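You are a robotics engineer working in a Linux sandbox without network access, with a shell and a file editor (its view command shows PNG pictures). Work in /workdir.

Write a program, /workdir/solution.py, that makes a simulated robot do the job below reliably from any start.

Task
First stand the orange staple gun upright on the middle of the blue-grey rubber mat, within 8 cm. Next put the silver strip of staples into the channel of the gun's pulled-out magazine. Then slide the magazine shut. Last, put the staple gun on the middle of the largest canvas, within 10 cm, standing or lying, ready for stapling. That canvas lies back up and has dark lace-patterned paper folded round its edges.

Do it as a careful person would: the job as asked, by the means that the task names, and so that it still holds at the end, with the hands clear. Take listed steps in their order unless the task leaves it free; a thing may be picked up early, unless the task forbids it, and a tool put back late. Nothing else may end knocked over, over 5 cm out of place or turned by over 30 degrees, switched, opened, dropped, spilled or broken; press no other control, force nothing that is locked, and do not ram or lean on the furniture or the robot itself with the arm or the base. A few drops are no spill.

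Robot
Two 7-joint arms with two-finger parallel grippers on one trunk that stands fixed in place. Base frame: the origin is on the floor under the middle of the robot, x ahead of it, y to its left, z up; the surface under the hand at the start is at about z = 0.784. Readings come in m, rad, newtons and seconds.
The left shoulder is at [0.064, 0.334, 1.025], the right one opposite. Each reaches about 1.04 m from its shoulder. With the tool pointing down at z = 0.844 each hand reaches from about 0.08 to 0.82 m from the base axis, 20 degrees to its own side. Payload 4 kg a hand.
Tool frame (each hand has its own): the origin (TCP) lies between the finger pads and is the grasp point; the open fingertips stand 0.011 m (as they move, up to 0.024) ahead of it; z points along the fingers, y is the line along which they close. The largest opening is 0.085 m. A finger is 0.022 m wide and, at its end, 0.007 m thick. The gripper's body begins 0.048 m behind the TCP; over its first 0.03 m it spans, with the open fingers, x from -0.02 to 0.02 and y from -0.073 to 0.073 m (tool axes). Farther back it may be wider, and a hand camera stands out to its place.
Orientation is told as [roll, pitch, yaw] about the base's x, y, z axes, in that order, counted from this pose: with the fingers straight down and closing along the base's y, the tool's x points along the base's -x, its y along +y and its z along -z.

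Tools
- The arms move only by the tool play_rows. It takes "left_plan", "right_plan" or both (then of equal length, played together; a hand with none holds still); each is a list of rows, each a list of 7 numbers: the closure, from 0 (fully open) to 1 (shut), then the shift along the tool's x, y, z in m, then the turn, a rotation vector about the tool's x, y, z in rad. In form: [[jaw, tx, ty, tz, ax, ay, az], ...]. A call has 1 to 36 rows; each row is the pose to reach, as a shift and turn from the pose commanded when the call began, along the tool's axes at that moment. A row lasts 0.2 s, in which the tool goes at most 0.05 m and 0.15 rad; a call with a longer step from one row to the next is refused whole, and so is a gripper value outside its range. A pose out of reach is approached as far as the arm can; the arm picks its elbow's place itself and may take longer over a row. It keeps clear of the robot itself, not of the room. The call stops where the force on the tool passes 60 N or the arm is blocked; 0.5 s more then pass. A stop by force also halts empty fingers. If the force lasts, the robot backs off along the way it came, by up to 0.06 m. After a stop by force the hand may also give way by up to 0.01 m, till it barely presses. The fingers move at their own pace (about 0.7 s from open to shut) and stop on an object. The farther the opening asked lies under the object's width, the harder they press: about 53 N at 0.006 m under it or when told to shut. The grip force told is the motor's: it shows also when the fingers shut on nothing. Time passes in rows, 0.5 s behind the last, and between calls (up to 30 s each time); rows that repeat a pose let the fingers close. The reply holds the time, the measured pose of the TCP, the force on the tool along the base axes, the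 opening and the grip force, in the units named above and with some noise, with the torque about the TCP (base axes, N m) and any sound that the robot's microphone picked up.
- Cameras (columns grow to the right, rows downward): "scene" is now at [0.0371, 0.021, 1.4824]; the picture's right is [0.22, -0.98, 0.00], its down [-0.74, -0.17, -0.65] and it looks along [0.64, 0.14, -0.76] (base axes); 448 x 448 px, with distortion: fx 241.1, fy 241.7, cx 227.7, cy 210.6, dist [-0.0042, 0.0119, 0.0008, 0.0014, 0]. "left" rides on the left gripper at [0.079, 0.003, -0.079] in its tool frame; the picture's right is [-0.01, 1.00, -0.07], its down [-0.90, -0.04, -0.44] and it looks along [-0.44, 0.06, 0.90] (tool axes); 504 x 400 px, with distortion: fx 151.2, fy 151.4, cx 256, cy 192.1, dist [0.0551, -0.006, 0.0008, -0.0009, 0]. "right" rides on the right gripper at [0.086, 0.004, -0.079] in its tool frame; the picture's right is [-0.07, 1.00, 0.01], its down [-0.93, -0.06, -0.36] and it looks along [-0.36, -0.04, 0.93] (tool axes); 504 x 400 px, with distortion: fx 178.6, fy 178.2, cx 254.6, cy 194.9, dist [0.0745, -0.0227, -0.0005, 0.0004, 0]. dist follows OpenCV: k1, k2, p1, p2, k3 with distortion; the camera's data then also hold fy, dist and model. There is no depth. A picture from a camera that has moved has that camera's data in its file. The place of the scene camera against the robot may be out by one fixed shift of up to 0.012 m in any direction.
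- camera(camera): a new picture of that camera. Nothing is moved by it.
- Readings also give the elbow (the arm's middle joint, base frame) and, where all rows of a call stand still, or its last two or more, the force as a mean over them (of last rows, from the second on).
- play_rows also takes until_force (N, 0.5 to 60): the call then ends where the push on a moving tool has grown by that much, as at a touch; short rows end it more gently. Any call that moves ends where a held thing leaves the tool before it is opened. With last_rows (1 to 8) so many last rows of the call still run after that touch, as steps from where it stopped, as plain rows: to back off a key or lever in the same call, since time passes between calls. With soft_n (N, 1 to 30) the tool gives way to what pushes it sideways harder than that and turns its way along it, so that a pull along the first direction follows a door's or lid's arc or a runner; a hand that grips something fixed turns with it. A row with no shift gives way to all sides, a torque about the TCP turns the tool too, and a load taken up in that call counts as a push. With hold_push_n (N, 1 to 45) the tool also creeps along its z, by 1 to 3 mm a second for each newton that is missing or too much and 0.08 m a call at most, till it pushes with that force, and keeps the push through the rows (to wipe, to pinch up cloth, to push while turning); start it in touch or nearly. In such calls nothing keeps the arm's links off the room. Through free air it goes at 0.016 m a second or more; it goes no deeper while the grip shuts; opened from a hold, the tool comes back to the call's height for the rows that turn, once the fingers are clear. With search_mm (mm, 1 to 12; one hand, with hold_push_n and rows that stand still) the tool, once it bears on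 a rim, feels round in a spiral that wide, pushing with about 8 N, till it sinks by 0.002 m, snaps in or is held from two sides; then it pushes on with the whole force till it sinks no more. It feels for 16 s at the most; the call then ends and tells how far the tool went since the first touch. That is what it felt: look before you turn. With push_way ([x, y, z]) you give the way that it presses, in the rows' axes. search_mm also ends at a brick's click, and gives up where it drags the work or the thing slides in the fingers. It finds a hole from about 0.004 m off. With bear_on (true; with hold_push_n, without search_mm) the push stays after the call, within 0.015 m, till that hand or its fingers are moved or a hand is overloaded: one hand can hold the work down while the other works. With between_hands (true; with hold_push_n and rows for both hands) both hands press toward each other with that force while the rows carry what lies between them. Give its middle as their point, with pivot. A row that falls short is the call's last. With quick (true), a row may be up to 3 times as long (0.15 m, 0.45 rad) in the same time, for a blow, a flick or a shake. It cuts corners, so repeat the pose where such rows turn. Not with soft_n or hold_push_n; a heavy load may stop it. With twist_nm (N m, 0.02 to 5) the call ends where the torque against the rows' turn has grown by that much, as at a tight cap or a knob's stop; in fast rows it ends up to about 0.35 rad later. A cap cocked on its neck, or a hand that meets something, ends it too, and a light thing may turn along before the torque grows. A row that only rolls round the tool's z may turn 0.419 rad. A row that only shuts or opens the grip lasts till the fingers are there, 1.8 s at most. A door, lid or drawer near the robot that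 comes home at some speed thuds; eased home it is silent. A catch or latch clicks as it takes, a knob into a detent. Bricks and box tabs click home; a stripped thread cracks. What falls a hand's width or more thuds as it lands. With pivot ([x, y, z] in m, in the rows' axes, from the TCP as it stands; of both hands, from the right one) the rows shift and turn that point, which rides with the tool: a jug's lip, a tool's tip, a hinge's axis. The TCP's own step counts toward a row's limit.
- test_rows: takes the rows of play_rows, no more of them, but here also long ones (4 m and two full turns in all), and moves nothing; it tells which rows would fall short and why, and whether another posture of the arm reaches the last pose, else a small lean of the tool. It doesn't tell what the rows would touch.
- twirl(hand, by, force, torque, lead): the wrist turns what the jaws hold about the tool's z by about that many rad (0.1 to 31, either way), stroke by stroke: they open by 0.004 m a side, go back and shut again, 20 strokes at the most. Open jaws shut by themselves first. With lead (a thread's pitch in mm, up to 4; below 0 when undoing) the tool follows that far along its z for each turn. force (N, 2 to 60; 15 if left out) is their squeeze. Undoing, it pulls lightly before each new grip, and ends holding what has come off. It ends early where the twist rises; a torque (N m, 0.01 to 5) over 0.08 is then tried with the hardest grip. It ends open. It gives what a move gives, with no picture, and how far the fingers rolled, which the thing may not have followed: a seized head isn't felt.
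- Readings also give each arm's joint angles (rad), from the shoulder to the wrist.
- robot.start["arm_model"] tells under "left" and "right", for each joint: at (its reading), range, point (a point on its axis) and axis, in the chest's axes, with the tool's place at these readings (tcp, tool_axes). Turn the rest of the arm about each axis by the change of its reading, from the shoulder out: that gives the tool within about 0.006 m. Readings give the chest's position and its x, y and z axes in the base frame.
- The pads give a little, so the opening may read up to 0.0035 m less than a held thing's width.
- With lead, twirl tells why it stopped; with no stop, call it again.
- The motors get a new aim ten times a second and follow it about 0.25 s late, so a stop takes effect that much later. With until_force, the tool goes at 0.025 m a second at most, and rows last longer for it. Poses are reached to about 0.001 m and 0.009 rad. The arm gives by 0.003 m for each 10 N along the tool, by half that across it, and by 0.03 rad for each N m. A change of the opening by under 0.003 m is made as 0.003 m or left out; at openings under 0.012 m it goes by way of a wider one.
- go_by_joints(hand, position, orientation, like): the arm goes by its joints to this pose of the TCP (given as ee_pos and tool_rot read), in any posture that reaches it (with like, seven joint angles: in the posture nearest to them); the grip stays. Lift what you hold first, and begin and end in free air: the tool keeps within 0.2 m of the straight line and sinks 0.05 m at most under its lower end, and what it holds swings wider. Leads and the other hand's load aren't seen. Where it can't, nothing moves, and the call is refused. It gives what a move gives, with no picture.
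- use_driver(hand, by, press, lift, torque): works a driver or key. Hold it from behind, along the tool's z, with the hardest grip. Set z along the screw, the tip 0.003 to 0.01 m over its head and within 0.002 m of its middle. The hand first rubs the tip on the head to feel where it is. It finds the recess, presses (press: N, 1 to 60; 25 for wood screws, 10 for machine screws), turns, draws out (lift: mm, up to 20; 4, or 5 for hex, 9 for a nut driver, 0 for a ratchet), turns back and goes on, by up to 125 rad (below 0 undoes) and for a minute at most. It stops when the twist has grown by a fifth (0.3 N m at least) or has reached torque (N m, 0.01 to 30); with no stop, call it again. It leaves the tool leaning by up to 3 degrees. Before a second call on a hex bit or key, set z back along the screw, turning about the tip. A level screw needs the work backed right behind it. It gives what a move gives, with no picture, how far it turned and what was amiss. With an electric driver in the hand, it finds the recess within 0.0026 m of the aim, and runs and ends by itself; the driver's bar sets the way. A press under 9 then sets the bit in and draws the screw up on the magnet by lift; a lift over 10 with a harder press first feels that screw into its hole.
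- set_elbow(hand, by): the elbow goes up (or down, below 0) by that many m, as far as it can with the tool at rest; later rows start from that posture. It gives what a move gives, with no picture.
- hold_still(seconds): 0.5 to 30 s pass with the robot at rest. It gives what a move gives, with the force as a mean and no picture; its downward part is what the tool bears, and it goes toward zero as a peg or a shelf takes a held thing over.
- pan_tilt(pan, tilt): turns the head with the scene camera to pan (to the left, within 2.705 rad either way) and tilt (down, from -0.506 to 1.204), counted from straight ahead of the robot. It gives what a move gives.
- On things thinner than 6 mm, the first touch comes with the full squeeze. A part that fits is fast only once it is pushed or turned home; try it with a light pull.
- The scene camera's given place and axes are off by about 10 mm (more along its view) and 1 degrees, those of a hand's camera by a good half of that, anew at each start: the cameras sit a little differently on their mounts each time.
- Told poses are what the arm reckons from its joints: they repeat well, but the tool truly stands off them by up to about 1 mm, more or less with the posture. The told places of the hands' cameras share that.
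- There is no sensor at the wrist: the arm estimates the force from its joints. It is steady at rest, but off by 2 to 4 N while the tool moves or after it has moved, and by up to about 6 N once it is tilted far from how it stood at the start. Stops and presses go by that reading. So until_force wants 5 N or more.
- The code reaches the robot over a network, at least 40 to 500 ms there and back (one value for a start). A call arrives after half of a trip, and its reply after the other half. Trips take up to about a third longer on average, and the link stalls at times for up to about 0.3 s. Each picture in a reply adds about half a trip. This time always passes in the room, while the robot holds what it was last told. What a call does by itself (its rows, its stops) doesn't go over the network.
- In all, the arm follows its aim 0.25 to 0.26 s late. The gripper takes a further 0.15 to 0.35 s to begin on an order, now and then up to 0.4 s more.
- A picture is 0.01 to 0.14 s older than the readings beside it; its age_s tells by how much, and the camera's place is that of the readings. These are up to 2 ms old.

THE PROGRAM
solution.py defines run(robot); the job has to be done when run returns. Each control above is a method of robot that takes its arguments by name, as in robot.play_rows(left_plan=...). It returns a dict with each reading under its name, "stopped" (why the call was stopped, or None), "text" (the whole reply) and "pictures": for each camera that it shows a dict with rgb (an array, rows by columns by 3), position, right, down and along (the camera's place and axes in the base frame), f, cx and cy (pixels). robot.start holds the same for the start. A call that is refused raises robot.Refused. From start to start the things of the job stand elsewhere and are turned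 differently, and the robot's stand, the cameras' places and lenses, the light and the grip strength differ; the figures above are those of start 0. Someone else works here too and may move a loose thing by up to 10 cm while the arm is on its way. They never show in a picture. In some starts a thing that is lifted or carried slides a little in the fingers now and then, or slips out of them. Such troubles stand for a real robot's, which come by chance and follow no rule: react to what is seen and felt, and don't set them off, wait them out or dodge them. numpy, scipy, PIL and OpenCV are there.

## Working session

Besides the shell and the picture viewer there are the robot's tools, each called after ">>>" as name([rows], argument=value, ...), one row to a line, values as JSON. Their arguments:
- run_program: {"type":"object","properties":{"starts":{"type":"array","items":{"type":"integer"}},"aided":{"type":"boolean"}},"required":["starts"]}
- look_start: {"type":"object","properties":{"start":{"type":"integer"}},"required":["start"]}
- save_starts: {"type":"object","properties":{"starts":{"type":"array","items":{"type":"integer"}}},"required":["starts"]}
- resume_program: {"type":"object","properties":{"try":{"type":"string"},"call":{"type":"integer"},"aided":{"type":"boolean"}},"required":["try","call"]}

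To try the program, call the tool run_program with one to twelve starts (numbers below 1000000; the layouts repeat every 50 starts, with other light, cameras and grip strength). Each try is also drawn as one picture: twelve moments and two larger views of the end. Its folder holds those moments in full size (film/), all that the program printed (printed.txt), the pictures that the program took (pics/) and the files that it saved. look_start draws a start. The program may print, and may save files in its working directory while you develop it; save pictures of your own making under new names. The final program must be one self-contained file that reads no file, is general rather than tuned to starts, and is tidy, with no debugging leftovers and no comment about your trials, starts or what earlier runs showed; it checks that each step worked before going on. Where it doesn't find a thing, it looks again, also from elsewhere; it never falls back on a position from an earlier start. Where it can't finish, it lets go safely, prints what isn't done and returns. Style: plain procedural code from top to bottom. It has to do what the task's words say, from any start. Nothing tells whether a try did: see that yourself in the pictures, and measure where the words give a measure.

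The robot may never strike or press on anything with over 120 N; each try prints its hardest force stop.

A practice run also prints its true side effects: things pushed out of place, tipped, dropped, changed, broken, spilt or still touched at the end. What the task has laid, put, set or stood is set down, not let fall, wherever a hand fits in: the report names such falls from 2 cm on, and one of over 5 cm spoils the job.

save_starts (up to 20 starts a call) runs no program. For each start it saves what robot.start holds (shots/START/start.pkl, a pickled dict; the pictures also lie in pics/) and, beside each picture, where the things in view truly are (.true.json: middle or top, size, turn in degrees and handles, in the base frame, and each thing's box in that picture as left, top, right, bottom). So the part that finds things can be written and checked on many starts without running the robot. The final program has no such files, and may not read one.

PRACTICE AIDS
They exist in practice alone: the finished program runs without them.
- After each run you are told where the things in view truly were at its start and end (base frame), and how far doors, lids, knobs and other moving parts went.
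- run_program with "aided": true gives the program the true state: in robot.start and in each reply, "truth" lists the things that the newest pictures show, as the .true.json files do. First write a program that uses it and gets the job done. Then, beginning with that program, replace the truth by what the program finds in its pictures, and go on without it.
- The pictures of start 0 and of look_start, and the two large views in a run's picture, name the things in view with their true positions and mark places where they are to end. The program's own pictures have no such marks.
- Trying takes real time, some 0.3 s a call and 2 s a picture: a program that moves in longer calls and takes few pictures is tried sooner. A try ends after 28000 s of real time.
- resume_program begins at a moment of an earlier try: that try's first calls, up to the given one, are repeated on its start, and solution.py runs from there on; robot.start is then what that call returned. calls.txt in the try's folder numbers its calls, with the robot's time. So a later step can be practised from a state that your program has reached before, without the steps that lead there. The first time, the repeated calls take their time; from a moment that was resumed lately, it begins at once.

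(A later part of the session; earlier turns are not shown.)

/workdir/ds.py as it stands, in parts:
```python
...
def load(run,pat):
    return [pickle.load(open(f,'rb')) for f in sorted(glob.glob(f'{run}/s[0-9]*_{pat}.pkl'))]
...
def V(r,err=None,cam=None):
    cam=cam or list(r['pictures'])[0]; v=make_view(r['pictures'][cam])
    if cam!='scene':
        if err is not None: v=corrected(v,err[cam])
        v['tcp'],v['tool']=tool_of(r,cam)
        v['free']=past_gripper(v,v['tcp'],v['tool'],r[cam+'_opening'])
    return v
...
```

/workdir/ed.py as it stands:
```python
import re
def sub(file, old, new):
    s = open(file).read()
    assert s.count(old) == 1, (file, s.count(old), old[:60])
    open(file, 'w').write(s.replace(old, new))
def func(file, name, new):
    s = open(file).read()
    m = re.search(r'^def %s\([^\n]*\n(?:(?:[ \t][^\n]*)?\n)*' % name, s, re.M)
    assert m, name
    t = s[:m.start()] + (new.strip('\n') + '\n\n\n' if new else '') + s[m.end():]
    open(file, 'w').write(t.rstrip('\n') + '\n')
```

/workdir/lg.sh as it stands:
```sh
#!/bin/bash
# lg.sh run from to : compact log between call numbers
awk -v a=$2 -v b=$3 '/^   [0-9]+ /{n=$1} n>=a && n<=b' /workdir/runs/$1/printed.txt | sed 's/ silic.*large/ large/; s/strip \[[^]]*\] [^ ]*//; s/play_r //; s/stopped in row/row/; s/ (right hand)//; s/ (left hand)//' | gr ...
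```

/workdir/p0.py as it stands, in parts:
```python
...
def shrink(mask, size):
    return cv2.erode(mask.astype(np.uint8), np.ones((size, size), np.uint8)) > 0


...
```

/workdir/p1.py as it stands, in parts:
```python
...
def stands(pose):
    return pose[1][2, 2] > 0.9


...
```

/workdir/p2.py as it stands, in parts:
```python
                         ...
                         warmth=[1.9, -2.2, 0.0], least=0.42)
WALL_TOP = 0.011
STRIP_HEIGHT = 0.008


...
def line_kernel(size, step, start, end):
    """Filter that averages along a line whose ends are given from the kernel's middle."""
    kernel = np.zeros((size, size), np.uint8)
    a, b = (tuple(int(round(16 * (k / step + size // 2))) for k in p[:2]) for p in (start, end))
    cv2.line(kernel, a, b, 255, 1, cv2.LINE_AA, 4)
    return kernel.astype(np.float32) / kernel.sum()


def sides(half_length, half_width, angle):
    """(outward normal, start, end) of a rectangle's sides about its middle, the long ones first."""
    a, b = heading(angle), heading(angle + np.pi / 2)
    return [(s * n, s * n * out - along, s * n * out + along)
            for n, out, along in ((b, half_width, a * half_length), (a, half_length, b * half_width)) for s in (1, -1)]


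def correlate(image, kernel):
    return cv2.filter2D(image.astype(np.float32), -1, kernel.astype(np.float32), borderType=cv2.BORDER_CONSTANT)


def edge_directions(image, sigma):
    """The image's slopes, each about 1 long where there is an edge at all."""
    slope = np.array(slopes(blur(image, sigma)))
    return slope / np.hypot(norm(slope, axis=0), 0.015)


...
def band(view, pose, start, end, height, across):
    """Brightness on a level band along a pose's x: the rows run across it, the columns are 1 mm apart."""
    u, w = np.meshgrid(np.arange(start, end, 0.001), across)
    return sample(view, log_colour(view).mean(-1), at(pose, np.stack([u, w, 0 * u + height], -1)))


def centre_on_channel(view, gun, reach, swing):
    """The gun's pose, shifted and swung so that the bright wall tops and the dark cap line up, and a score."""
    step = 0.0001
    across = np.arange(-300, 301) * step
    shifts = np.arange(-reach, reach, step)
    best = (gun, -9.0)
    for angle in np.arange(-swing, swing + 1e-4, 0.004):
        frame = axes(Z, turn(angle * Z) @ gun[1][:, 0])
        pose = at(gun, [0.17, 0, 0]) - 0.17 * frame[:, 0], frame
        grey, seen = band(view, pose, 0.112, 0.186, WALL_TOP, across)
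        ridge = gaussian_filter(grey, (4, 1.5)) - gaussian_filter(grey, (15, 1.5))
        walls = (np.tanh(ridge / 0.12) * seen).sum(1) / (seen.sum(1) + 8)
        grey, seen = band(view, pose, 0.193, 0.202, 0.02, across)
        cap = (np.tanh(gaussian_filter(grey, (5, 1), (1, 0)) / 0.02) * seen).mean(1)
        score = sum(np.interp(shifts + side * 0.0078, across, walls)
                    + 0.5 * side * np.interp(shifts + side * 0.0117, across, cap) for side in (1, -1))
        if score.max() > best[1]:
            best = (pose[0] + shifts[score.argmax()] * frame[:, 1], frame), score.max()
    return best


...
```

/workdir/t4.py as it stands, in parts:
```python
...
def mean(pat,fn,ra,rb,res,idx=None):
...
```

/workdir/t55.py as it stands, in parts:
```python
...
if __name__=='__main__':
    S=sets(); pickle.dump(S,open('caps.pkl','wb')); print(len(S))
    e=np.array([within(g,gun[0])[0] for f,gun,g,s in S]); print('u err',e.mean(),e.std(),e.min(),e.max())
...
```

View /workdir/v/o55.png

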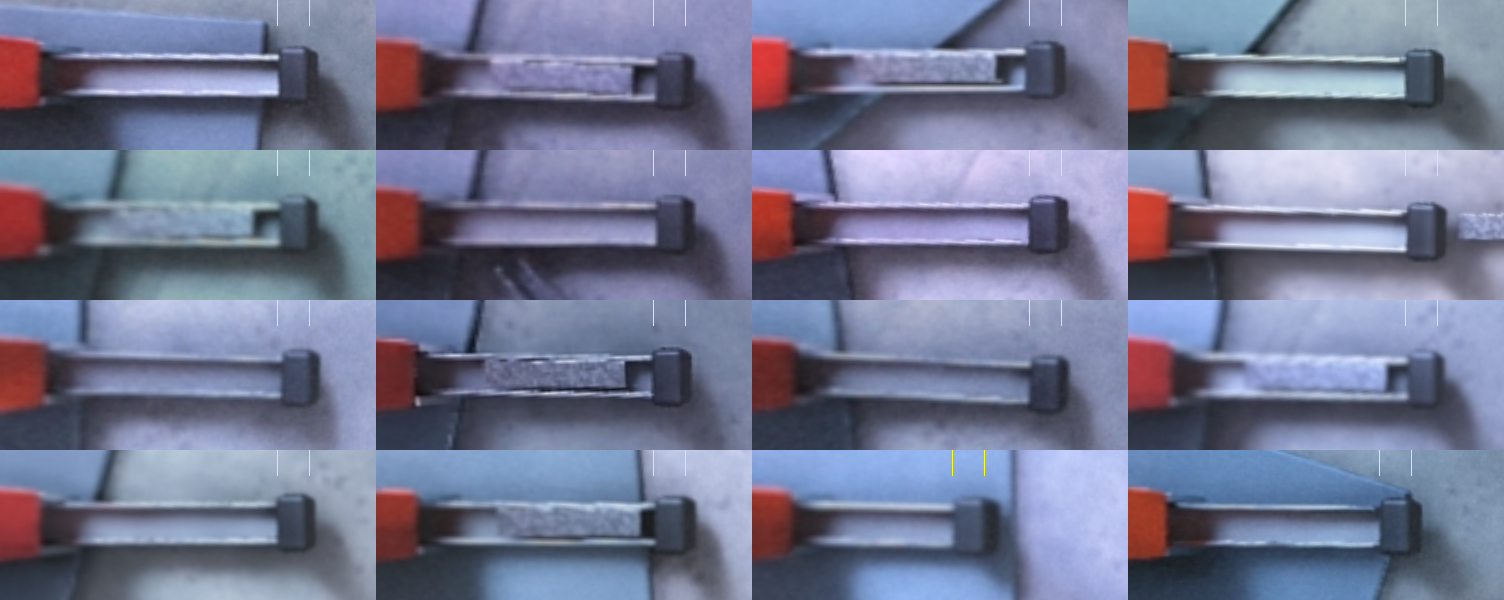

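```bash
cd /workdir && python3 - <<'E'
from ed import *
sub('p2.py','''WALL_TOP = 0.011
''','''WALL_TOP = 0.011
CAP_OUT = 0.199
''')
sub('p2.py','''def centre_on_channel(''','''def find_cap(view, gun):
    """How far behind the gun's middle the dark cap at the magazine's end stands."""
    grey, seen = band(view, gun, 0.09, 0.225, 0.02, np.arange(-0.025, 0.0251, 0.001))
    brighter = edge_directions(grey / 3, 0.8) * shrink(seen, 5)
    score = sum(correlate(np.tensordot(n[:2], brighter, 1), line_kernel(31, 0.001, p, q))
                for n, p, q in sides(0.0117, 0.0078, np.pi / 2))
    return 0.09 + 0.001 * score.max(0).argmax()


def centre_on_channel(''')
E
cat > t56.py <<'E'
from ds import *
S=pickle.load(open('caps.pkl','rb'))
for div in (1,2,3,5):
  o=[]
  for f,gun,g,s in S:
    v=V(r:=pickle.load(open(f,'rb')),r['error'])
    grey, seen = band(v, gun, 0.09, 0.225, 0.02, np.arange(-0.025, 0.0251, 0.001))
    brighter = edge_directions(grey / div, 0.8) * shrink(seen, 5)
    score = sum(correlate(np.tensordot(n[:2], brighter, 1), line_kernel(31, 0.001, p, q)) for n, p, q in sides(0.0117, 0.0078, np.pi / 2)).max(0)
    u=0.09+0.001*np.arange(len(score)); t=0.199+s-0.095
    o.append((u[score.argmax()]-t,score.max(),score[abs(u-t)>0.005].max()/score.max()))
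  o=np.array(o); print(div,o.mean(0),o.min(0),o.max(0))
E
python3 t56.py; ./lg.sh 051_start6031 135 152 230 | grep " L "
```

```text
1 [-0.0129  3.1922  0.8737] [-0.098   2.6156  0.6784] [0.0109 3.5622 1.    ]
2 [-0.0116  3.0265  0.8386] [-0.098   2.3477  0.6454] [0.0109 3.4915 1.    ]
3 [-0.0096  2.8496  0.8153] [-0.098   2.1557  0.6239] [0.0109 3.3908 1.    ]
5 [-0.0084  2.5173  0.7931] [-0.098   1.8344  0.5774] [0.0109 3.1435 1.    ]
   141 L t210 [0.4064, 0.2122, 0.8454] F[1.5, 1.4, -2.5] o0.0000/37 q[-0.07  0.46 -0.09  2.15 -0.62  0.62 -1.07] el1.40   
   142 L t211 [0.4075, 0.2133, 0.8089] F[0.2, 2.3, -0.7] o0.0000/37 q[-0.1   0.56 -0.14  2.17 -0.69  0.51 -0.97] el1.38   
   145 L t221 [0.4092, 0.1056, 0.8096] F[-0.1, 2.2, -0.5] o0.0000/37 q[ 0.2   0.58 -0.14  2.12 -0.74  0.43 -1.22] el1.38 15  ['heard: click']
   146 L t223 [0.4079, 0.166, 0.8093] F[0.0, 0.5, -0.4] o0.0000/37 q[ 0.02  0.56 -0.15  2.16 -0.73  0.47 -1.06] el1.38   
   149 L t228 [0.4086, 0.1667, 0.9817] F[0.2, 1.3, -2.5] o0.0000/37 q[ 0.15  0.2   0.02  1.93 -0.46  1.   -1.46] el1.44   
   150 go_by_ L t235 [0.3295, 0.5205, 1.02] F[-0.4, 0.4, -0.5] o0.0000/37 q[-0.03  0.09  0.64  1.87 -0.06  1.2   0.7 ] el1.44   
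```

```bash
cd /workdir && wc -l p0.py p1.py p2.py p3.py && cat build.sh && cat p3.py
```

```text
  201 p0.py
  143 p1.py
  188 p2.py
  733 p3.py
 1265 total
#!/bin/bash
cd /workdir; cat p0.py p1.py p2.py p3.py "$@" > solution.py; python3 -c "import solution" && wc -l solution.py


# ---------------------------------------------------------------- moving and looking
# rig holds the robot, its newest readings, and all that has been found out so far.
# A posture is (position, axes, joint angles).

FINGERTIP = 0.024
UPPER_ARM, FOREARM, HAND = 0.42, 0.314, 0.31
LOADED_REACH = 0.942
SHOULDER = np.array([0.064, -0.334, 1.025])
LEFT_SHOULDER = SHOULDER * [1, -1, 1]
HOME = {"left": ([0.33, 0.52, 1.02], axes(-Z, X), [0.6, 0.07, 0.0, 1.88, 0.0, 1.2, 0.6]),
        "right": ([0.42, -0.34, 1.02], axes(-Z, X), [0.0, 0.16, 0.0, 1.77, 0.0, 1.21, 0.0])}
OUT_OF_SIDE_GRIP = [([0.7, -0.2, 1.1], axes(X, [0, -0.91, 0.42]), [0.39, 0.55, 0.02, 2.15, -0.4, -1.15, -0.98]),
                    ([0.65, -0.34, 1.08], axes([1, 0, -1], [1, -1, 1]), [-0.07, 0.21, -0.05, 1.81, 0.0, 0.33, -0.56])]
ELBOW_OUT = ([0.5, -0.36, 1.05], axes(-Z, Y), [-0.8, 0.65, -1.34, 1.43, 0.63, 1.55, 1.07])


class Setback(Exception):
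    """A step didn't work out."""


def require(condition, complaint):
    if not condition:
        raise Setback(complaint)


def hand(rig, side):
    tool = Rotation.from_euler("xyz", rig.now[side + "_tool_rot"]).as_matrix() @ DOWN
    return np.array(rig.now[side + "_ee_pos"]), tool


def play(rig, side, shift=0 * Z, spin=0 * Z, step=0.04, **stop):
    """Shifts and turns a hand along the base's axes. Returns why it was stopped, or None."""
    count = min(36, 1 + int(max(norm(shift) / step, norm(spin) / 0.13)))
    whole = (np.array([shift, spin]) @ hand(rig, side)[1]).ravel()
    rows = [[rig.jaw[side]] + (whole * k / count).tolist() for k in range(1, count + 1)]
    rig.now = rig.robot.play_rows(**{side + "_plan": rows}, **stop)
    if rig.trail[side] and (rig.now[side + "_opening"] < 0.004 or "left the tool" in str(rig.now["stopped"])):
        rig.trail[side] = []
        if side == "left":
            position, tool = hand(rig, side)
            rig.strip = flat(position) + (rig.table + STRIP_HEIGHT) * Z, unit(flat(tool[:, 0]))
            rig.face_in_doubt = True
        raise Setback(f"the {side} hand lost its hold")
    return rig.now["stopped"]


def move(rig, side, position, tool, step=0.04, slack=0.012):
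    """Goes straight to a pose through free air, rolling the way round that the wrist allows."""
    here, now = hand(rig, side)
    spin = turn_of(tool @ now.T)
    roll = spin @ now[:, 2] * (1 if side == "left" else -1)
    if abs(roll) > max(0.5, 0.9 * norm(spin)) and abs(rig.now[side + "_joint angles"][6] + roll) > np.pi + 0.1:
        spin *= 1 - 2 * np.pi / norm(spin)
    if rig.trail[side]:
        rig.trail[side].append((here, now))
    for share in ([1.0] if norm(spin) < 4.5 else [0.5, 0.5]):
        stopped = play(rig, side, share * (position - here), share * spin, step)
        require(not stopped, f"the {side} hand ran into something")
    here, now = hand(rig, side)
    require(max(norm(position - here), 0.15 * norm(turn_of(tool @ now.T))) < slack, f"the {side} hand fell short")


def settle(rig, side, position, tool):
    """Goes to a pose as exactly as the arm can. Part of each miss is chance, so only part is made up for."""
    move(rig, side, position, tool, step=0.01)
    for _ in range(4):
        here, now = hand(rig, side)
        if norm(position - here) < 0.0004 and norm(turn_of(tool @ now.T)) < 0.008:
            break
        play(rig, side, 0.6 * (position - here), 0.6 * turn_of(tool @ now.T))


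def touch(rig, side, shift, force, step):
    """Moves by shift until something is in the way, and returns whether it was. A touch has to be felt twice."""
    goal = hand(rig, side)[0] + shift
    left_to_go = np.inf
    for _ in range(8):
        stopped = play(rig, side, goal - hand(rig, side)[0], step=step, until_force=force)
        if not stopped:
            return False
        require("blocked" not in stopped, f"the {side} arm is blocked")
        before, left_to_go = left_to_go, (goal - hand(rig, side)[0]) @ unit(shift)
        if before - left_to_go < 0.0012:
            break
    return True


def rise(rig, side):
    """Lifts a hand above all that stands on the table."""
    lack = rig.table + 0.21 - hand(rig, side)[0][2]
    if lack > 0.005:
        play(rig, side, lack * Z)


def travel(rig, side, position, tool):
    """Goes up, across and down to a pose."""
    rise(rig, side)
    move(rig, side, position + max(0.0, rig.table + 0.21 - position[2]) * Z, tool)
    move(rig, side, position, tool)


def by_joints(rig, side, position, tool, joints):
    angles = Rotation.from_matrix(tool @ DOWN).as_euler("xyz")
    rig.now = rig.robot.go_by_joints(hand=side, position=np.array(position).tolist(), orientation=angles.tolist(),
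                                     like=joints)
    require(not rig.now["stopped"], f"the {side} arm ran into something")


def go_home(rig, side):
    rise(rig, side)
    position, tool = hand(rig, side)
    if side == "right" and tool[2, 2] > -0.6 and tool[2, 0] < 0.7:
        move(rig, side, np.array([min(position[0], 0.7), max(position[1], -0.02), rig.table + 0.28]), tool, slack=1)
        for posture in OUT_OF_SIDE_GRIP:
            by_joints(rig, side, *posture)
    elif side == "right" and tool[2, 2] > -0.6:
        by_joints(rig, side, *ELBOW_OUT)
    if norm(position - HOME[side][0]) > 0.005:
        by_joints(rig, side, *HOME[side])


def set_jaws(rig, side, closure):
    rig.jaw[side], rig.trail[side] = closure, []
    play(rig, side)


def grasp(rig, side):
    """Shuts the jaws and returns the width that they hold. From here on the hand's trail is kept."""
    set_jaws(rig, side, 1.0)
    require(rig.now[side + "_opening"] > 0.004, f"the {side} hand shut on nothing")
    rig.trail[side] = [hand(rig, side)]
    return rig.now[side + "_opening"]


def open_by(rig, side, spare):
    set_jaws(rig, side, max(0.0, 1 - (rig.now[side + "_opening"] + spare) / 0.085))


def release(rig, side, spare):
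    """Opens the jaws by so much, and draws the hand straight back."""
    open_by(rig, side, spare)
    play(rig, side, -0.06 * hand(rig, side)[1][:, 2], step=0.015)


def let_go(rig, side):
    """Takes what a hand holds back the way it came, sets it down, and takes the hand out of the way."""
    if rig.trail[side]:
        for pose in rig.trail[side][:0:-1]:
            move(rig, side, *pose, step=0.02, slack=1)
        touch(rig, side, -0.08 * Z, 7, 0.003)
        open_by(rig, side, 0.009)
    if hand(rig, side)[0][2] < rig.table + 0.17:
        release(rig, side, max(0.0, (0.02 if side == "left" else 0.046) - rig.now[side + "_opening"]))
    go_home(rig, side)


def picture(rig, side, shots=1):
    """The view of a hand's camera; the mean of several shots has less grain."""
    rig.now = rig.robot.hold_still(seconds=0.5)
    taken = [rig.robot.camera(camera=side)["pictures"][side] for _ in range(shots)]
    mean = np.mean([shot["rgb"] for shot in taken], 0).round()
    view = corrected(make_view(dict(taken[-1], rgb=mean)), rig.error[side])
    view["free"] = past_gripper(view, *hand(rig, side), rig.now[side + "_opening"])
    mark_orange(view)
    return view


def leaning(ahead, tilt):
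    """A tool that points down, tilted by so many degrees toward ahead, where its camera is."""
    return axes(np.sin(np.radians(tilt)) * ahead - np.cos(np.radians(tilt)) * Z, ahead)


def look_at(rig, side, spot, distance, facing, tilt, shots=1):
    """A hand's picture of a spot on the table, from a distance, facing and tilted by so many degrees."""
    tool = leaning(heading(np.radians(facing)), tilt)
    rig.jaw[side] = 0.0
    move(rig, side, flat(spot) + rig.table * Z - tool @ [0.08 - 0.14 * distance, 0, distance - 0.08], tool, slack=1)
    return picture(rig, side, shots)


# ---------------------------------------------------------------- finding the things

SURVEY = {"left": [((0.45, 0.12), 0.32, -80, 15), ((0.42, 0.30), 0.20, -80, 0), ((0.36, 0.25), 0.25, 0, -15),
                   ((0.58, 0.25), 0.28, 0, 30), ((0.45, 0.20), 0.20, 90, -10), ((0.42, 0.36), 0.28, 90, 20)],
          "right": [((0.52, -0.14), 0.30, 80, 20), ((0.61, -0.23), 0.30, 0, 30), ((0.47, -0.31), 0.20, 0, -15),
                    ((0.49, -0.17), 0.20, -60, -10), ((0.49, -0.23), 0.28, -80, 12)]}


def survey(rig):
    """Looks over the table with each hand, which also tells how its camera sits and how high the table is."""
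    for side in HOME:
        by_joints(rig, side, *HOME[side])
    views, heights = [], []
    for side, looks in SURVEY.items():
        taken = [look_at(rig, side, *look) for look in looks]
        error, height, agreeing = calibrate(taken, rig.table)
        require(agreeing > 40, f"the {side} camera shows too little of the table")
        rig.error[side] = rig.error[side] + error
        views += [corrected(view, error) for view in taken]
        heights.append(height)
        go_home(rig, side)
    rig.table, rig.views = np.mean(heights), views


def in_reach(spot):
    return np.clip(spot, [0.35, -0.5, 0], [1.0, 0.3, 2])


def find_gun(rig):
    """Looks for the gun where it was last seen, then all over the table. Returns the view that shows it."""
    last_seen = [at(rig.gun, GUN_MIDDLE)] if rig.gun else []
    looks = [(0.0, 0, 12), (-0.15, 70, 20), (0.0, -35, 30)]
    if rig.gun and stands(rig.gun):
        looks = looks[1:] + looks[:1]
    for spot in last_seen + [(0.5, -0.25, 0), (0.5, 0.1, 0), (0.8, 0.0, 0)]:
        for ahead, facing, tilt in looks:
            view = look_at(rig, "right", in_reach(spot) + ahead * X, 0.38, facing, tilt if spot[0] < 0.68 else 35)
            gun, match = search_gun(view, rig.table)
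            if match > 0.74:
                rig.gun = gun
                return view
            if match > 0.55:
                spot = at(gun, GUN_MIDDLE)
    raise Setback("the staple gun can't be found")


def find_flat_thing(rig, thing, x, views=()):
    """(middle, angle) of the mat or the canvas: from the views at hand, else from looks across the table at x."""
    for y, facing in product((0.0, -0.25, 0.25), (15, -25)):
        spot = np.array([x, y, rig.table + thing.height])
        if not views:
            spot = find_rectangle([look_at(rig, "right", spot, 0.42, facing, 35)], thing, spot, 0.3)[0]
            views = [look_at(rig, "right", in_reach(spot), 0.38, facing, 35)]
        middle, angle, score = find_rectangle(views, thing, spot, 0.3)
        if score > thing.least:
            return middle, angle
        views = ()
    raise Setback(f"the {thing.name} can't be found")


def follow(view, thing, place):
    """The place of the mat or the canvas, renewed if the view shows that it has been moved."""
    there, nearby = (find_rectangle([view], thing, place[0], reach) for reach in (0.01, 0.13))
    return nearby[:2] if nearby[2] > max(0.5, there[2] + 0.17) else place


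def likely_strips(rig, views, centre, half):
    """(middle, direction) of what may be the strip within the left hand's reach, the likeliest first."""
    found = find_strips(views, flat(centre) + (rig.table + STRIP_HEIGHT) * Z, half, 30)
    return [(middle, heading(angle)) for middle, angle, score in found
            if score > 0.18 and middle[0] > 0.24 and norm(flat(middle - LEFT_SHOULDER)) < 0.7][:4]


# ---------------------------------------------------------------- carrying the gun
# A grip is the pose of the right tool in the gun's own axes.

THICKNESS = 0.025
BASE_HEIGHT = 0.046
HEAD_GRIP = np.array([-0.068, 0.0, 0.065]), axes([0.927, 0, -0.375], Z)
LEVER_FROM_FRONT = np.array([-0.022, 0.0, 0.131]), HEAD_GRIP[1]
LEVER_FROM_ABOVE = np.array([-0.002, 0.0, 0.136]), axes(-Z, -X)


def upright(origin, angle):
    return origin, axes(Z, heading(angle))


def upper_side(gun):
    return np.sign(gun[1][2, 1])


def gap(points, gun, start, end):
    """Least level distance from points to a stretch of the gun's length."""
    local = within((gun[0], axes(Z, gun[1][:, 0])), np.reshape(points, (-1, 3)))
    return np.hypot(local[:, 0] - np.clip(local[:, 0], start, end), local[:, 1]).min(initial=1.0)


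def room_at_strip(gun, middle, way):
    """How far the left hand stays from the standing gun as it takes the strip with its camera toward way."""
    side = np.cross(Z, way)
    body = middle + np.array([0.025 * side, -0.025 * side, -0.003 * way, 0.075 * way])
    tips = middle + np.array([0.02 * way, -0.02 * way, 0.015 * side, -0.015 * side])
    return min(gap(body, gun, -0.08, 0.1) - 0.06, gap(tips, gun, 0.0, 0.2) - 0.018)


def place_on_mat(rig):
    """A pose near the mat's middle, magazine to the left, that both arms reach and that leaves room round it."""
    middle, angle = rig.mat
    clutter = find_clutter(rig.views, middle + 0.1 * Y)
    clutter = clutter[norm(within(rig.gun, clutter) - [0.06, 0, 0.04], axis=1) > 0.19]

    def worth(gun):
        room = min(0.03, gap(clutter, gun, -0.1, 0.24) - 0.02)
        if rig.strip:
            room += min(0.025, max(room_at_strip(gun, rig.strip[0], sign * rig.strip[1]) for sign in (1, -1)))
        cramp = max(0, 0.067 - at(gun, [0, 0.323, 0])[0]) + max(0, 0.32 - norm(at(gun, [-0.4, 0, 0.19]) - SHOULDER))
        return 3 * room - 2 * cramp - 0.5 * norm(at(gun, [0.015, 0, 0]) - middle) - 0.06 * abs(gun[1][0, 0])

    offsets = [d for d in level_grid(0 * Z, 0.05, 0.01).reshape(-1, 3)
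               if norm(d) < 0.051 and abs(d @ heading(angle + np.pi / 2)) < 0.045]
    return max((upright(middle + d, a) for d, a in product(offsets, np.radians(range(70, 101, 5)))), key=worth)


def place_on_canvas(rig, grip):
    """A pose near the canvas's middle that the loaded arm reaches and in which the gun fits inside the frame."""
    middle, angle = rig.canvas
    box = list(product((-0.093, 0.108), (-0.013, 0.013), (0.0, 0.15)))
    roll, height = (0.0, 0.0) if stands(rig.gun) else (upper_side(rig.gun) * np.pi / 2, 0.014)
    back_to_front = np.pi * (grip[1][0, 2] < 0)

    def worth(gun):
        corners = within(upright(middle, angle), at(gun, box))
        position, tool = compose(gun, grip)
        wrist = position - HAND * tool[:, 2]
        strain = max(0.0, norm(flat(position - SHOULDER)) - LOADED_REACH, norm(flat(wrist - SHOULDER)) - 0.69)
        off_middle = norm(flat(at(gun, GUN_MIDDLE) - middle))
        return -min(np.abs(corners[:, :2]).max(), 0.125) - 5 * strain - 0.1 * off_middle

    facings = azimuth(middle - SHOULDER) + back_to_front + np.radians(range(-20, 26, 5))
    frames = [turn(facing * Z) @ turn(roll * X) for facing in facings]
    spots = level_grid(flat(middle) + (rig.table + height) * Z, 0.06, 0.005).reshape(-1, 3)
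    return max(((spot - flat(frame @ GUN_MIDDLE), frame) for spot, frame in product(spots, frames)), key=worth)


def come_up_to_gun(rig, grip, short):
    """Brings the right hand just short of a grip, and makes sure that the gun is still there."""
    for _ in range(3):
< truncated lines 338-405 >
... rig.gun[0] + flat(back) / 2, rig.gun[1]
        rig.gun, _ = fit_gun(picture(rig, "right"), dragged, [0.01, 0.003, 0.002, 0.02, 0.02, 0.03])
    raise Setback("a finger is caught under the lever")


def stand_up_by_handle(rig, place):
    """Takes the lying gun by its handle, rolls it upright and stands it at a place."""
    grip, frame = handle_grip(rig.gun), axes(Z, upper_side(rig.gun) * Y)
    rig.jaw["right"] = 0.48
    come_up_to_gun(rig, grip, 0.045)
    grip_gun(rig, grip, THICKNESS)
    play(rig, "right", 0.04 * Z, step=0.02)
    check_grip(rig)
    for stage in (([0.505, -0.19, rig.table + 0.04], turn(np.pi / 4 * Y) @ frame),
                  ([0.563, max(-0.11, place[0][1] - 0.11), rig.table + 0.045], frame),
                  (place[0] + 0.039 * Z, place[1])):
        for _ in range(3):
            carry_to(rig, *stage)
            if check_grip(rig):
                break
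    lower_gun(rig, place)
    open_round_handle(rig, grip)
    leave_gun(rig, 0.0)


def level_elbow(rig):
    """Keeps the right elbow just under shoulder height: clear of the table, and with the wrist bent."""
    lack = SHOULDER[2] - 0.02 - rig.now["right_elbow"][2]
    if abs(lack) > 0.03:
        rig.now = rig.robot.set_elbow(hand="right", by=lack)


def elbow_out_posture(position, tool):
    """The posture for a pose of the right hand in which the elbow points outward, at shoulder height."""
    wrist = position - HAND * tool[:, 2] - SHOULDER
    inward = np.arccos(np.clip((wrist @ wrist + FOREARM ** 2 - UPPER_ARM ** 2) / (2 * FOREARM * norm(wrist)), -1, 1))
    twist = float(np.arctan2(0.5, np.sin(azimuth(tool[:, 2]) - azimuth(wrist) - inward)))
    return position, tool, [-0.8, 1.55, -1.7, 2.0, twist, 0.8, 1.55 - twist]


def come_from_front(rig, grip):
    """Brings the right hand before the gun's near end, with the elbow out."""
    position, tool = compose(rig.gun, grip)
    short = 0.138 + grip[0][0] if stands(rig.gun) else 0.06
    before = flat(position - (short + 0.05) * tool[:, 2]) + (rig.table + 0.175) * Z
    for posture in (ELBOW_OUT, elbow_out_posture(before, tool)):
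        by_joints(rig, "right", *posture)
    rig.jaw["right"] = 0.2
    level_elbow(rig)
    come_up_to_gun(rig, grip, short)
    level_elbow(rig)


def carry_level(rig, grip, place):
    """Takes the gun as it stands or lies, by a grip in which it hangs level, and sets it down at a place."""
    from_front = grip is not LEVER_FROM_ABOVE
    if from_front:
        come_from_front(rig, grip)
    else:
        rig.jaw["right"] = 0.2
        come_up_to_gun(rig, grip, 0.07)
    grip_gun(rig, grip, THICKNESS if stands(rig.gun) else BASE_HEIGHT)
    play(rig, "right", 0.03 * Z, step=0.01)
    origin, frame = rig.gun
    swing = turn_of(place[1] @ frame.T)[2] * Z
    for rest in (1, 0.65, 0.3, 0):
        if from_front:
            level_elbow(rig)
        carry_to(rig, place[0] + rest * flat(origin - place[0]) + 0.055 * Z, turn(-rest * swing) @ place[1])
    lower_gun(rig, place)
    leave_gun(rig, 0.03 if stands(rig.gun) else 0.016)


# ---------------------------------------------------------------- handling the strip

LEFT_FIELD = np.array([0.5, 0.25, 0.0])
FINE_SHOTS = 4
STRIP_JUTS = 0.004
OVER_CHANNEL = 0.152


def look_into_channel(rig):
    """Measures the standing gun from behind. Returns whether the strip lies in the channel."""
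    rig.jaw["left"] = 0.0
    travel(rig, "left", at(rig.gun, [0.21, 0, 0.2]), axes(-Z, rig.gun[1][:, 0]))
    gun, match = fit_gun(picture(rig, "left"), rig.gun, [0.02, 0.02, 0.001, 0.005, 0.005, 0.05])
    require(match > 0.65, "the gun is no longer where it stood")
    gun = upright(flat(gun[0]) + rig.mat[0][2] * Z, azimuth(gun[1][:, 0]))
    move(rig, "left", at(gun, [0.165, 0, 0.08]), axes(-Z, gun[1][:, 0]))
    view = picture(rig, "left", FINE_SHOTS)
    rig.gun, score = centre_on_channel(view, gun, 0.014, 0.06)
    require(score > 1.4, "the open channel doesn't show")
    return speckle_in_channel(view, rig.gun) > 0.0057


def hover_over_strip(rig, middle, way):
    """Closes in on what may be the strip, and measures it from just above. Returns whether it is the strip."""
    def worth(d):
        room = min(room_at_strip(rig.gun, middle + k * rig.gun[1][:, 0], d) for k in (0, 0.05, 0.1, 0.2))
        return min(room, 0.03) + 0.003 * d @ heading(1.0)

    way = max((way, -way), key=worth)
    if room_at_strip(rig.gun, middle, way) < -0.025:
        return False
    rig.jaw["left"] = 0.68
    travel(rig, "left", middle + 0.11 * Z, axes(-Z, way))
    for least, height in ((0.28, 0.04), (0.45, None)):
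        view = without_magazine(picture(rig, "left", FINE_SHOTS), rig.gun)
        middle, angle, score = find_strips([view], middle, 0.02)[0]
        if score < least or abs(heading(angle) @ way) < 0.9:
            return False
        way = heading(angle) * np.sign(heading(angle) @ way)
        rig.strip = middle, way
        rig.cramped = room_at_strip(rig.gun, middle, way) < 0
        require(not rig.cramped, "the strip lies too close to the gun")
        if height:
            move(rig, "left", middle + height * Z, axes(-Z, way))
    rig.face_in_doubt |= score < 0.9
    return True


def find_strip(rig):
    """Ends just above the strip. Where it isn't found, the hand looks round its last place, then farther."""
    if rig.strip and hover_over_strip(rig, *rig.strip):
        return
    last_seen = [(rig.strip[0], 0.14)] if rig.strip else []
    for centre, half in last_seen + [(at(rig.gun, [0.22, 0, 0]), 0.14), (LEFT_FIELD, 0.32)]:
        rise(rig, "left")
        looks = [(centre + (half - 0.14) * heading(np.radians(a)) / 2, 0.29, a, 5) for a in (90, 10, -70)]
        views = [without_magazine(look_at(rig, "left", *look, FINE_SHOTS), rig.gun) for look in looks]
        if any(hover_over_strip(rig, *guess) for guess in likely_strips(rig, views, centre, half)):
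            return
    raise Setback("the strip of staples can't be found")


def grasp_strip(rig):
    """Grasps the strip by its sides, with its lower half jutting out below the fingertips. Returns its width."""
    find_strip(rig)
    middle, way = rig.strip
    tool = axes(-Z, way)
    settle(rig, "left", middle + 0.005 * way + (FINGERTIP + 0.011) * Z, tool)
    require(touch(rig, "left", -0.03 * Z, 6, 0.002), "the table isn't felt under the strip")
    position = hand(rig, "left")[0]
    if abs(position[2] - FINGERTIP - rig.table) < 0.003:
        rig.gun = flat(rig.gun[0]) + (position[2] - FINGERTIP + MAT.height) * Z, rig.gun[1]
    settle(rig, "left", position + STRIP_JUTS * Z, tool)
    width = grasp(rig, "left")
    require(0.007 < width < 0.0135, "the fingers don't hold the strip by its sides")
    return width


def crown_is_up(rig):
    """Lets go of the lying strip and feels with one fingertip whether it is closed on top."""
    position, tool = hand(rig, "left")
    open_by(rig, "left", 0.007)
    move(rig, "left", position + 0.009 * Z, tool, step=0.01)
    settle(rig, "left", position + (rig.now["left_opening"] / 2 + 0.0033) * tool[:, 1] + 0.009 * Z, tool)
    touch(rig, "left", -0.01 * Z, 6, 0.001)
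    return hand(rig, "left")[0][2] > position[2] + 0.0015


def take_strip(rig):
    """Lifts the strip and takes it clear of the gun. Returns whether its crown is up."""
    right_way_up = grasp_strip(rig) > 0.0098
    if right_way_up and rig.face_in_doubt:
        closed = crown_is_up(rig)
        right_way_up = grasp_strip(rig) > 0.0098 and closed
    position, tool = hand(rig, "left")
    play(rig, "left", (rig.table + 0.067 - position[2]) * Z, step=0.015)
    u, w, height = within(rig.gun, hand(rig, "left")[0])
    if u < 0.23:
        move(rig, "left", at(rig.gun, [0.24, np.clip(w, -0.12, 0.12), height]), tool, step=0.03)
    return right_way_up


def free_spot(rig):
    """A spot on the table with room for the left hand to lean to either side."""
    clutter = find_clutter(rig.views, LEFT_FIELD)

    def room(spot):
        near_gun = gap(np.linspace(spot - 0.1 * Y, spot, 5), rig.gun, -0.1, 0.2)
        return min(0.1, near_gun, gap(clutter, upright(spot, np.pi / 2), 0.0, 0.08)) - 0.05 * norm(spot - LEFT_FIELD)

    spots = level_grid(LEFT_FIELD, 0.2, 0.02).reshape(-1, 3)
    return max(spots[np.abs(spots[:, 0] - 0.49) < 0.1], key=room) + rig.table * Z


def roll_strip(rig):
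    """Lays the held strip down where there is room, takes it by its ends and rolls it on to its next face."""
    spot, way = free_spot(rig), np.copysign(1, hand(rig, "left")[1][0, 0]) * X
    first, last, pinch = leaning(-Y, -17), leaning(-Y, 70), [-0.004, 0, 0.021]
    move(rig, "left", spot + 0.005 * way + 0.067 * Z, axes(-Z, way), step=0.03)
    require(touch(rig, "left", -0.05 * Z, 6, 0.003), "the table isn't felt under the strip")
    spot = hand(rig, "left")[0] - 0.005 * way - (FINGERTIP + STRIP_JUTS) * Z
    rig.strip, rig.face_in_doubt = (spot + STRIP_HEIGHT * Z, way), True
    release(rig, "left", 0.015)
    rig.jaw["left"] = 0.05
    move(rig, "left", spot + 0.04 * Z - first @ pinch, first)
    settle(rig, "left", spot + 0.004 * Z - first @ pinch, first)
    require(grasp(rig, "left") > 0.05, "the fingers don't hold the strip by its ends")
    for tool in (first, last):
        move(rig, "left", spot + 0.02 * Z - tool @ pinch, tool, step=0.01)
    require(touch(rig, "left", -0.03 * Z, 6, 0.002), "the table isn't felt under the strip")
    open_by(rig, "left", 0.012)
    play(rig, "left", 0.06 * Z)


def seat_strip(rig):
    """Brings the strip in from behind the magazine, lines it up by sight and lets go once it is in the channel."""
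    height, tool = within(rig.gun, hand(rig, "left")[0])[2], axes(-Z, rig.gun[1][:, 0])
    move(rig, "left", at(rig.gun, [0.24, 0, height]), tool, step=0.03)
    for aside in (0.0, 0.0, 0.001, -0.001):
        move(rig, "left", at(rig.gun, [OVER_CHANNEL, 0, height]), tool, step=0.02)
        view = picture(rig, "left", FINE_SHOTS)
        outline = at(hand(rig, "left"), list(product((-0.04, 0.03), (-0.0065, 0.0065), (0.02, 0.028))))
        cv2.fillConvexPoly(view["free"], cv2.convexHull(np.round(project(view, outline)).astype(np.int32)), 0)
        rig.gun, score = centre_on_channel(view, rig.gun, 0.005, 0.0)
        require(score > 1.1, "the channel doesn't show under the strip")
        seat = at(rig.gun, [OVER_CHANNEL, aside, WALL_TOP + FINGERTIP + 0.0005])
        settle(rig, "left", seat + (STRIP_JUTS + 0.002) * Z, tool)
        touch(rig, "left", (seat[2] - hand(rig, "left")[0][2]) * Z, 7, 0.001)
        if hand(rig, "left")[0][2] < seat[2] + 0.0012:
            return release(rig, "left", 0.009)
    raise Setback("the strip doesn't sink into the channel")


# ---------------------------------------------------------------- the job

STEPS = ["standing the gun on the mat", "loading the strip", "shutting the magazine", "putting the gun on the canvas"]


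def ready_on_mat(rig):
    """Whether the gun stands on the mat's middle with its magazine toward the left hand."""
    return stands(rig.gun) and norm(flat(rig.gun[0] - rig.mat[0])) < 0.07 and rig.gun[1][1, 0] > 0.85


def bring_to_mat(rig):
    origin, frame = place_on_mat(rig)
    if stands(rig.gun):
        carry_level(rig, LEVER_FROM_ABOVE, (origin, frame))
    else:
        stand_up_by_handle(rig, (origin, frame if upper_side(rig.gun) > 0 else turn(np.pi * Z) @ frame))


def stand_gun_on_mat(rig):
    for _ in range(4):
        rig.mat = follow(find_gun(rig), MAT, rig.mat)
        if ready_on_mat(rig) and not rig.cramped:
            return go_home(rig, "right")
        bring_to_mat(rig)
        rig.cramped = False
    raise Setback("the gun doesn't stand on the middle of the mat")


def load_strip(rig):
    if look_into_channel(rig):
        return
    for _ in range(9):
        if take_strip(rig):
            seat_strip(rig)
            return require(look_into_channel(rig), "the strip doesn't lie flat in the channel")
        roll_strip(rig)
    raise Setback("the strip doesn't come to lie with its crown up")


def shut_magazine(rig):
    """The right hand holds the gun's head while the left fingertips push the magazine's cap home."""
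    gun, rear = rig.gun, rig.gun[1][:, 0]
    come_from_front(rig, HEAD_GRIP)
    tool = axes(-0.927 * Z - 0.375 * rear, rear)
    edge = tool @ [-0.011, 0, FINGERTIP]
    rig.jaw["left"] = 1.0
    move(rig, "left", at(gun, [0.215, 0, 0.05]) - edge, tool)
    move(rig, "left", at(gun, [0.215, 0, 0.014]) - edge, tool, step=0.015)
    grip_gun(rig, HEAD_GRIP, THICKNESS)
    for end, force in ((0.108, 15), (0.103, 25), (0.095, 45)):
        play(rig, "left", (end - within(gun, hand(rig, "left")[0] + edge)[0]) * rear, step=0.005, until_force=force)
        rig.shut = "click" in rig.now["text"]
        if rig.shut:
            break
    play(rig, "left", 0.06 * rear, step=0.02)
    leave_gun(rig, 0.03)
    require(rig.shut, "the magazine didn't click shut")


def put_gun_on_canvas(rig):
    """A gun that offers no grip from the robot's side is first stood on the mat again."""
    rig.canvas = find_flat_thing(rig, CANVAS, 0.83)
    for times_set_down in range(5):
        rig.canvas = follow(find_gun(rig), CANVAS, rig.canvas)
        if times_set_down and norm(flat(at(rig.gun, GUN_MIDDLE) - rig.canvas[0])) < 0.085:
            return go_home(rig, "right")
        outward = flat(rig.gun[0] - SHOULDER)
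        if stands(rig.gun):
            grip, offered = LEVER_FROM_FRONT, outward @ rig.gun[1][:, 0] > 0
        else:
            grip, offered = base_grip(rig.gun), norm(outward) > 0.62
        if offered:
            carry_level(rig, grip, place_on_canvas(rig, grip))
        else:
            bring_to_mat(rig)
    raise Setback("the gun isn't on the middle of the canvas")


def do_job(rig):
    if not rig.views:
        survey(rig)
        rig.strip = next(iter(likely_strips(rig, rig.views, LEFT_FIELD, 0.32)), None)
    if not rig.mat:
        rig.mat = find_flat_thing(rig, MAT, 0.47, rig.views)
    if not rig.shut:
        rig.done = 0
        stand_gun_on_mat(rig)
        rig.done = 1
        load_strip(rig)
        rig.done = 2
        shut_magazine(rig)
    rig.done = 3
    put_gun_on_canvas(rig)


def run(robot):
    rig = SimpleNamespace(robot=robot, now=robot.start, table=0.784, jaw={"left": 0.0, "right": 0.0},
                          trail={"left": [], "right": []}, error=dict.fromkeys(HOME, np.zeros(6)),
                          views=[], strip=None, mat=None, canvas=None, gun=None, grip=None,
                          face_in_doubt=False, cramped=False, shut=False, done=0)
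    for _ in range(8):
        try:
            return do_job(rig)
        except (Setback, robot.Refused) as why:
            print(f"Setback while {STEPS[rig.done]}: {why}")
        for side in ("left", "right", "left", "right"):
            try:
                let_go(rig, side)
            except (Setback, robot.Refused) as why:
                print(f"While taking the {side} hand away: {why}")
    print("Not done: " + ", ".join(STEPS[rig.done:]))
```

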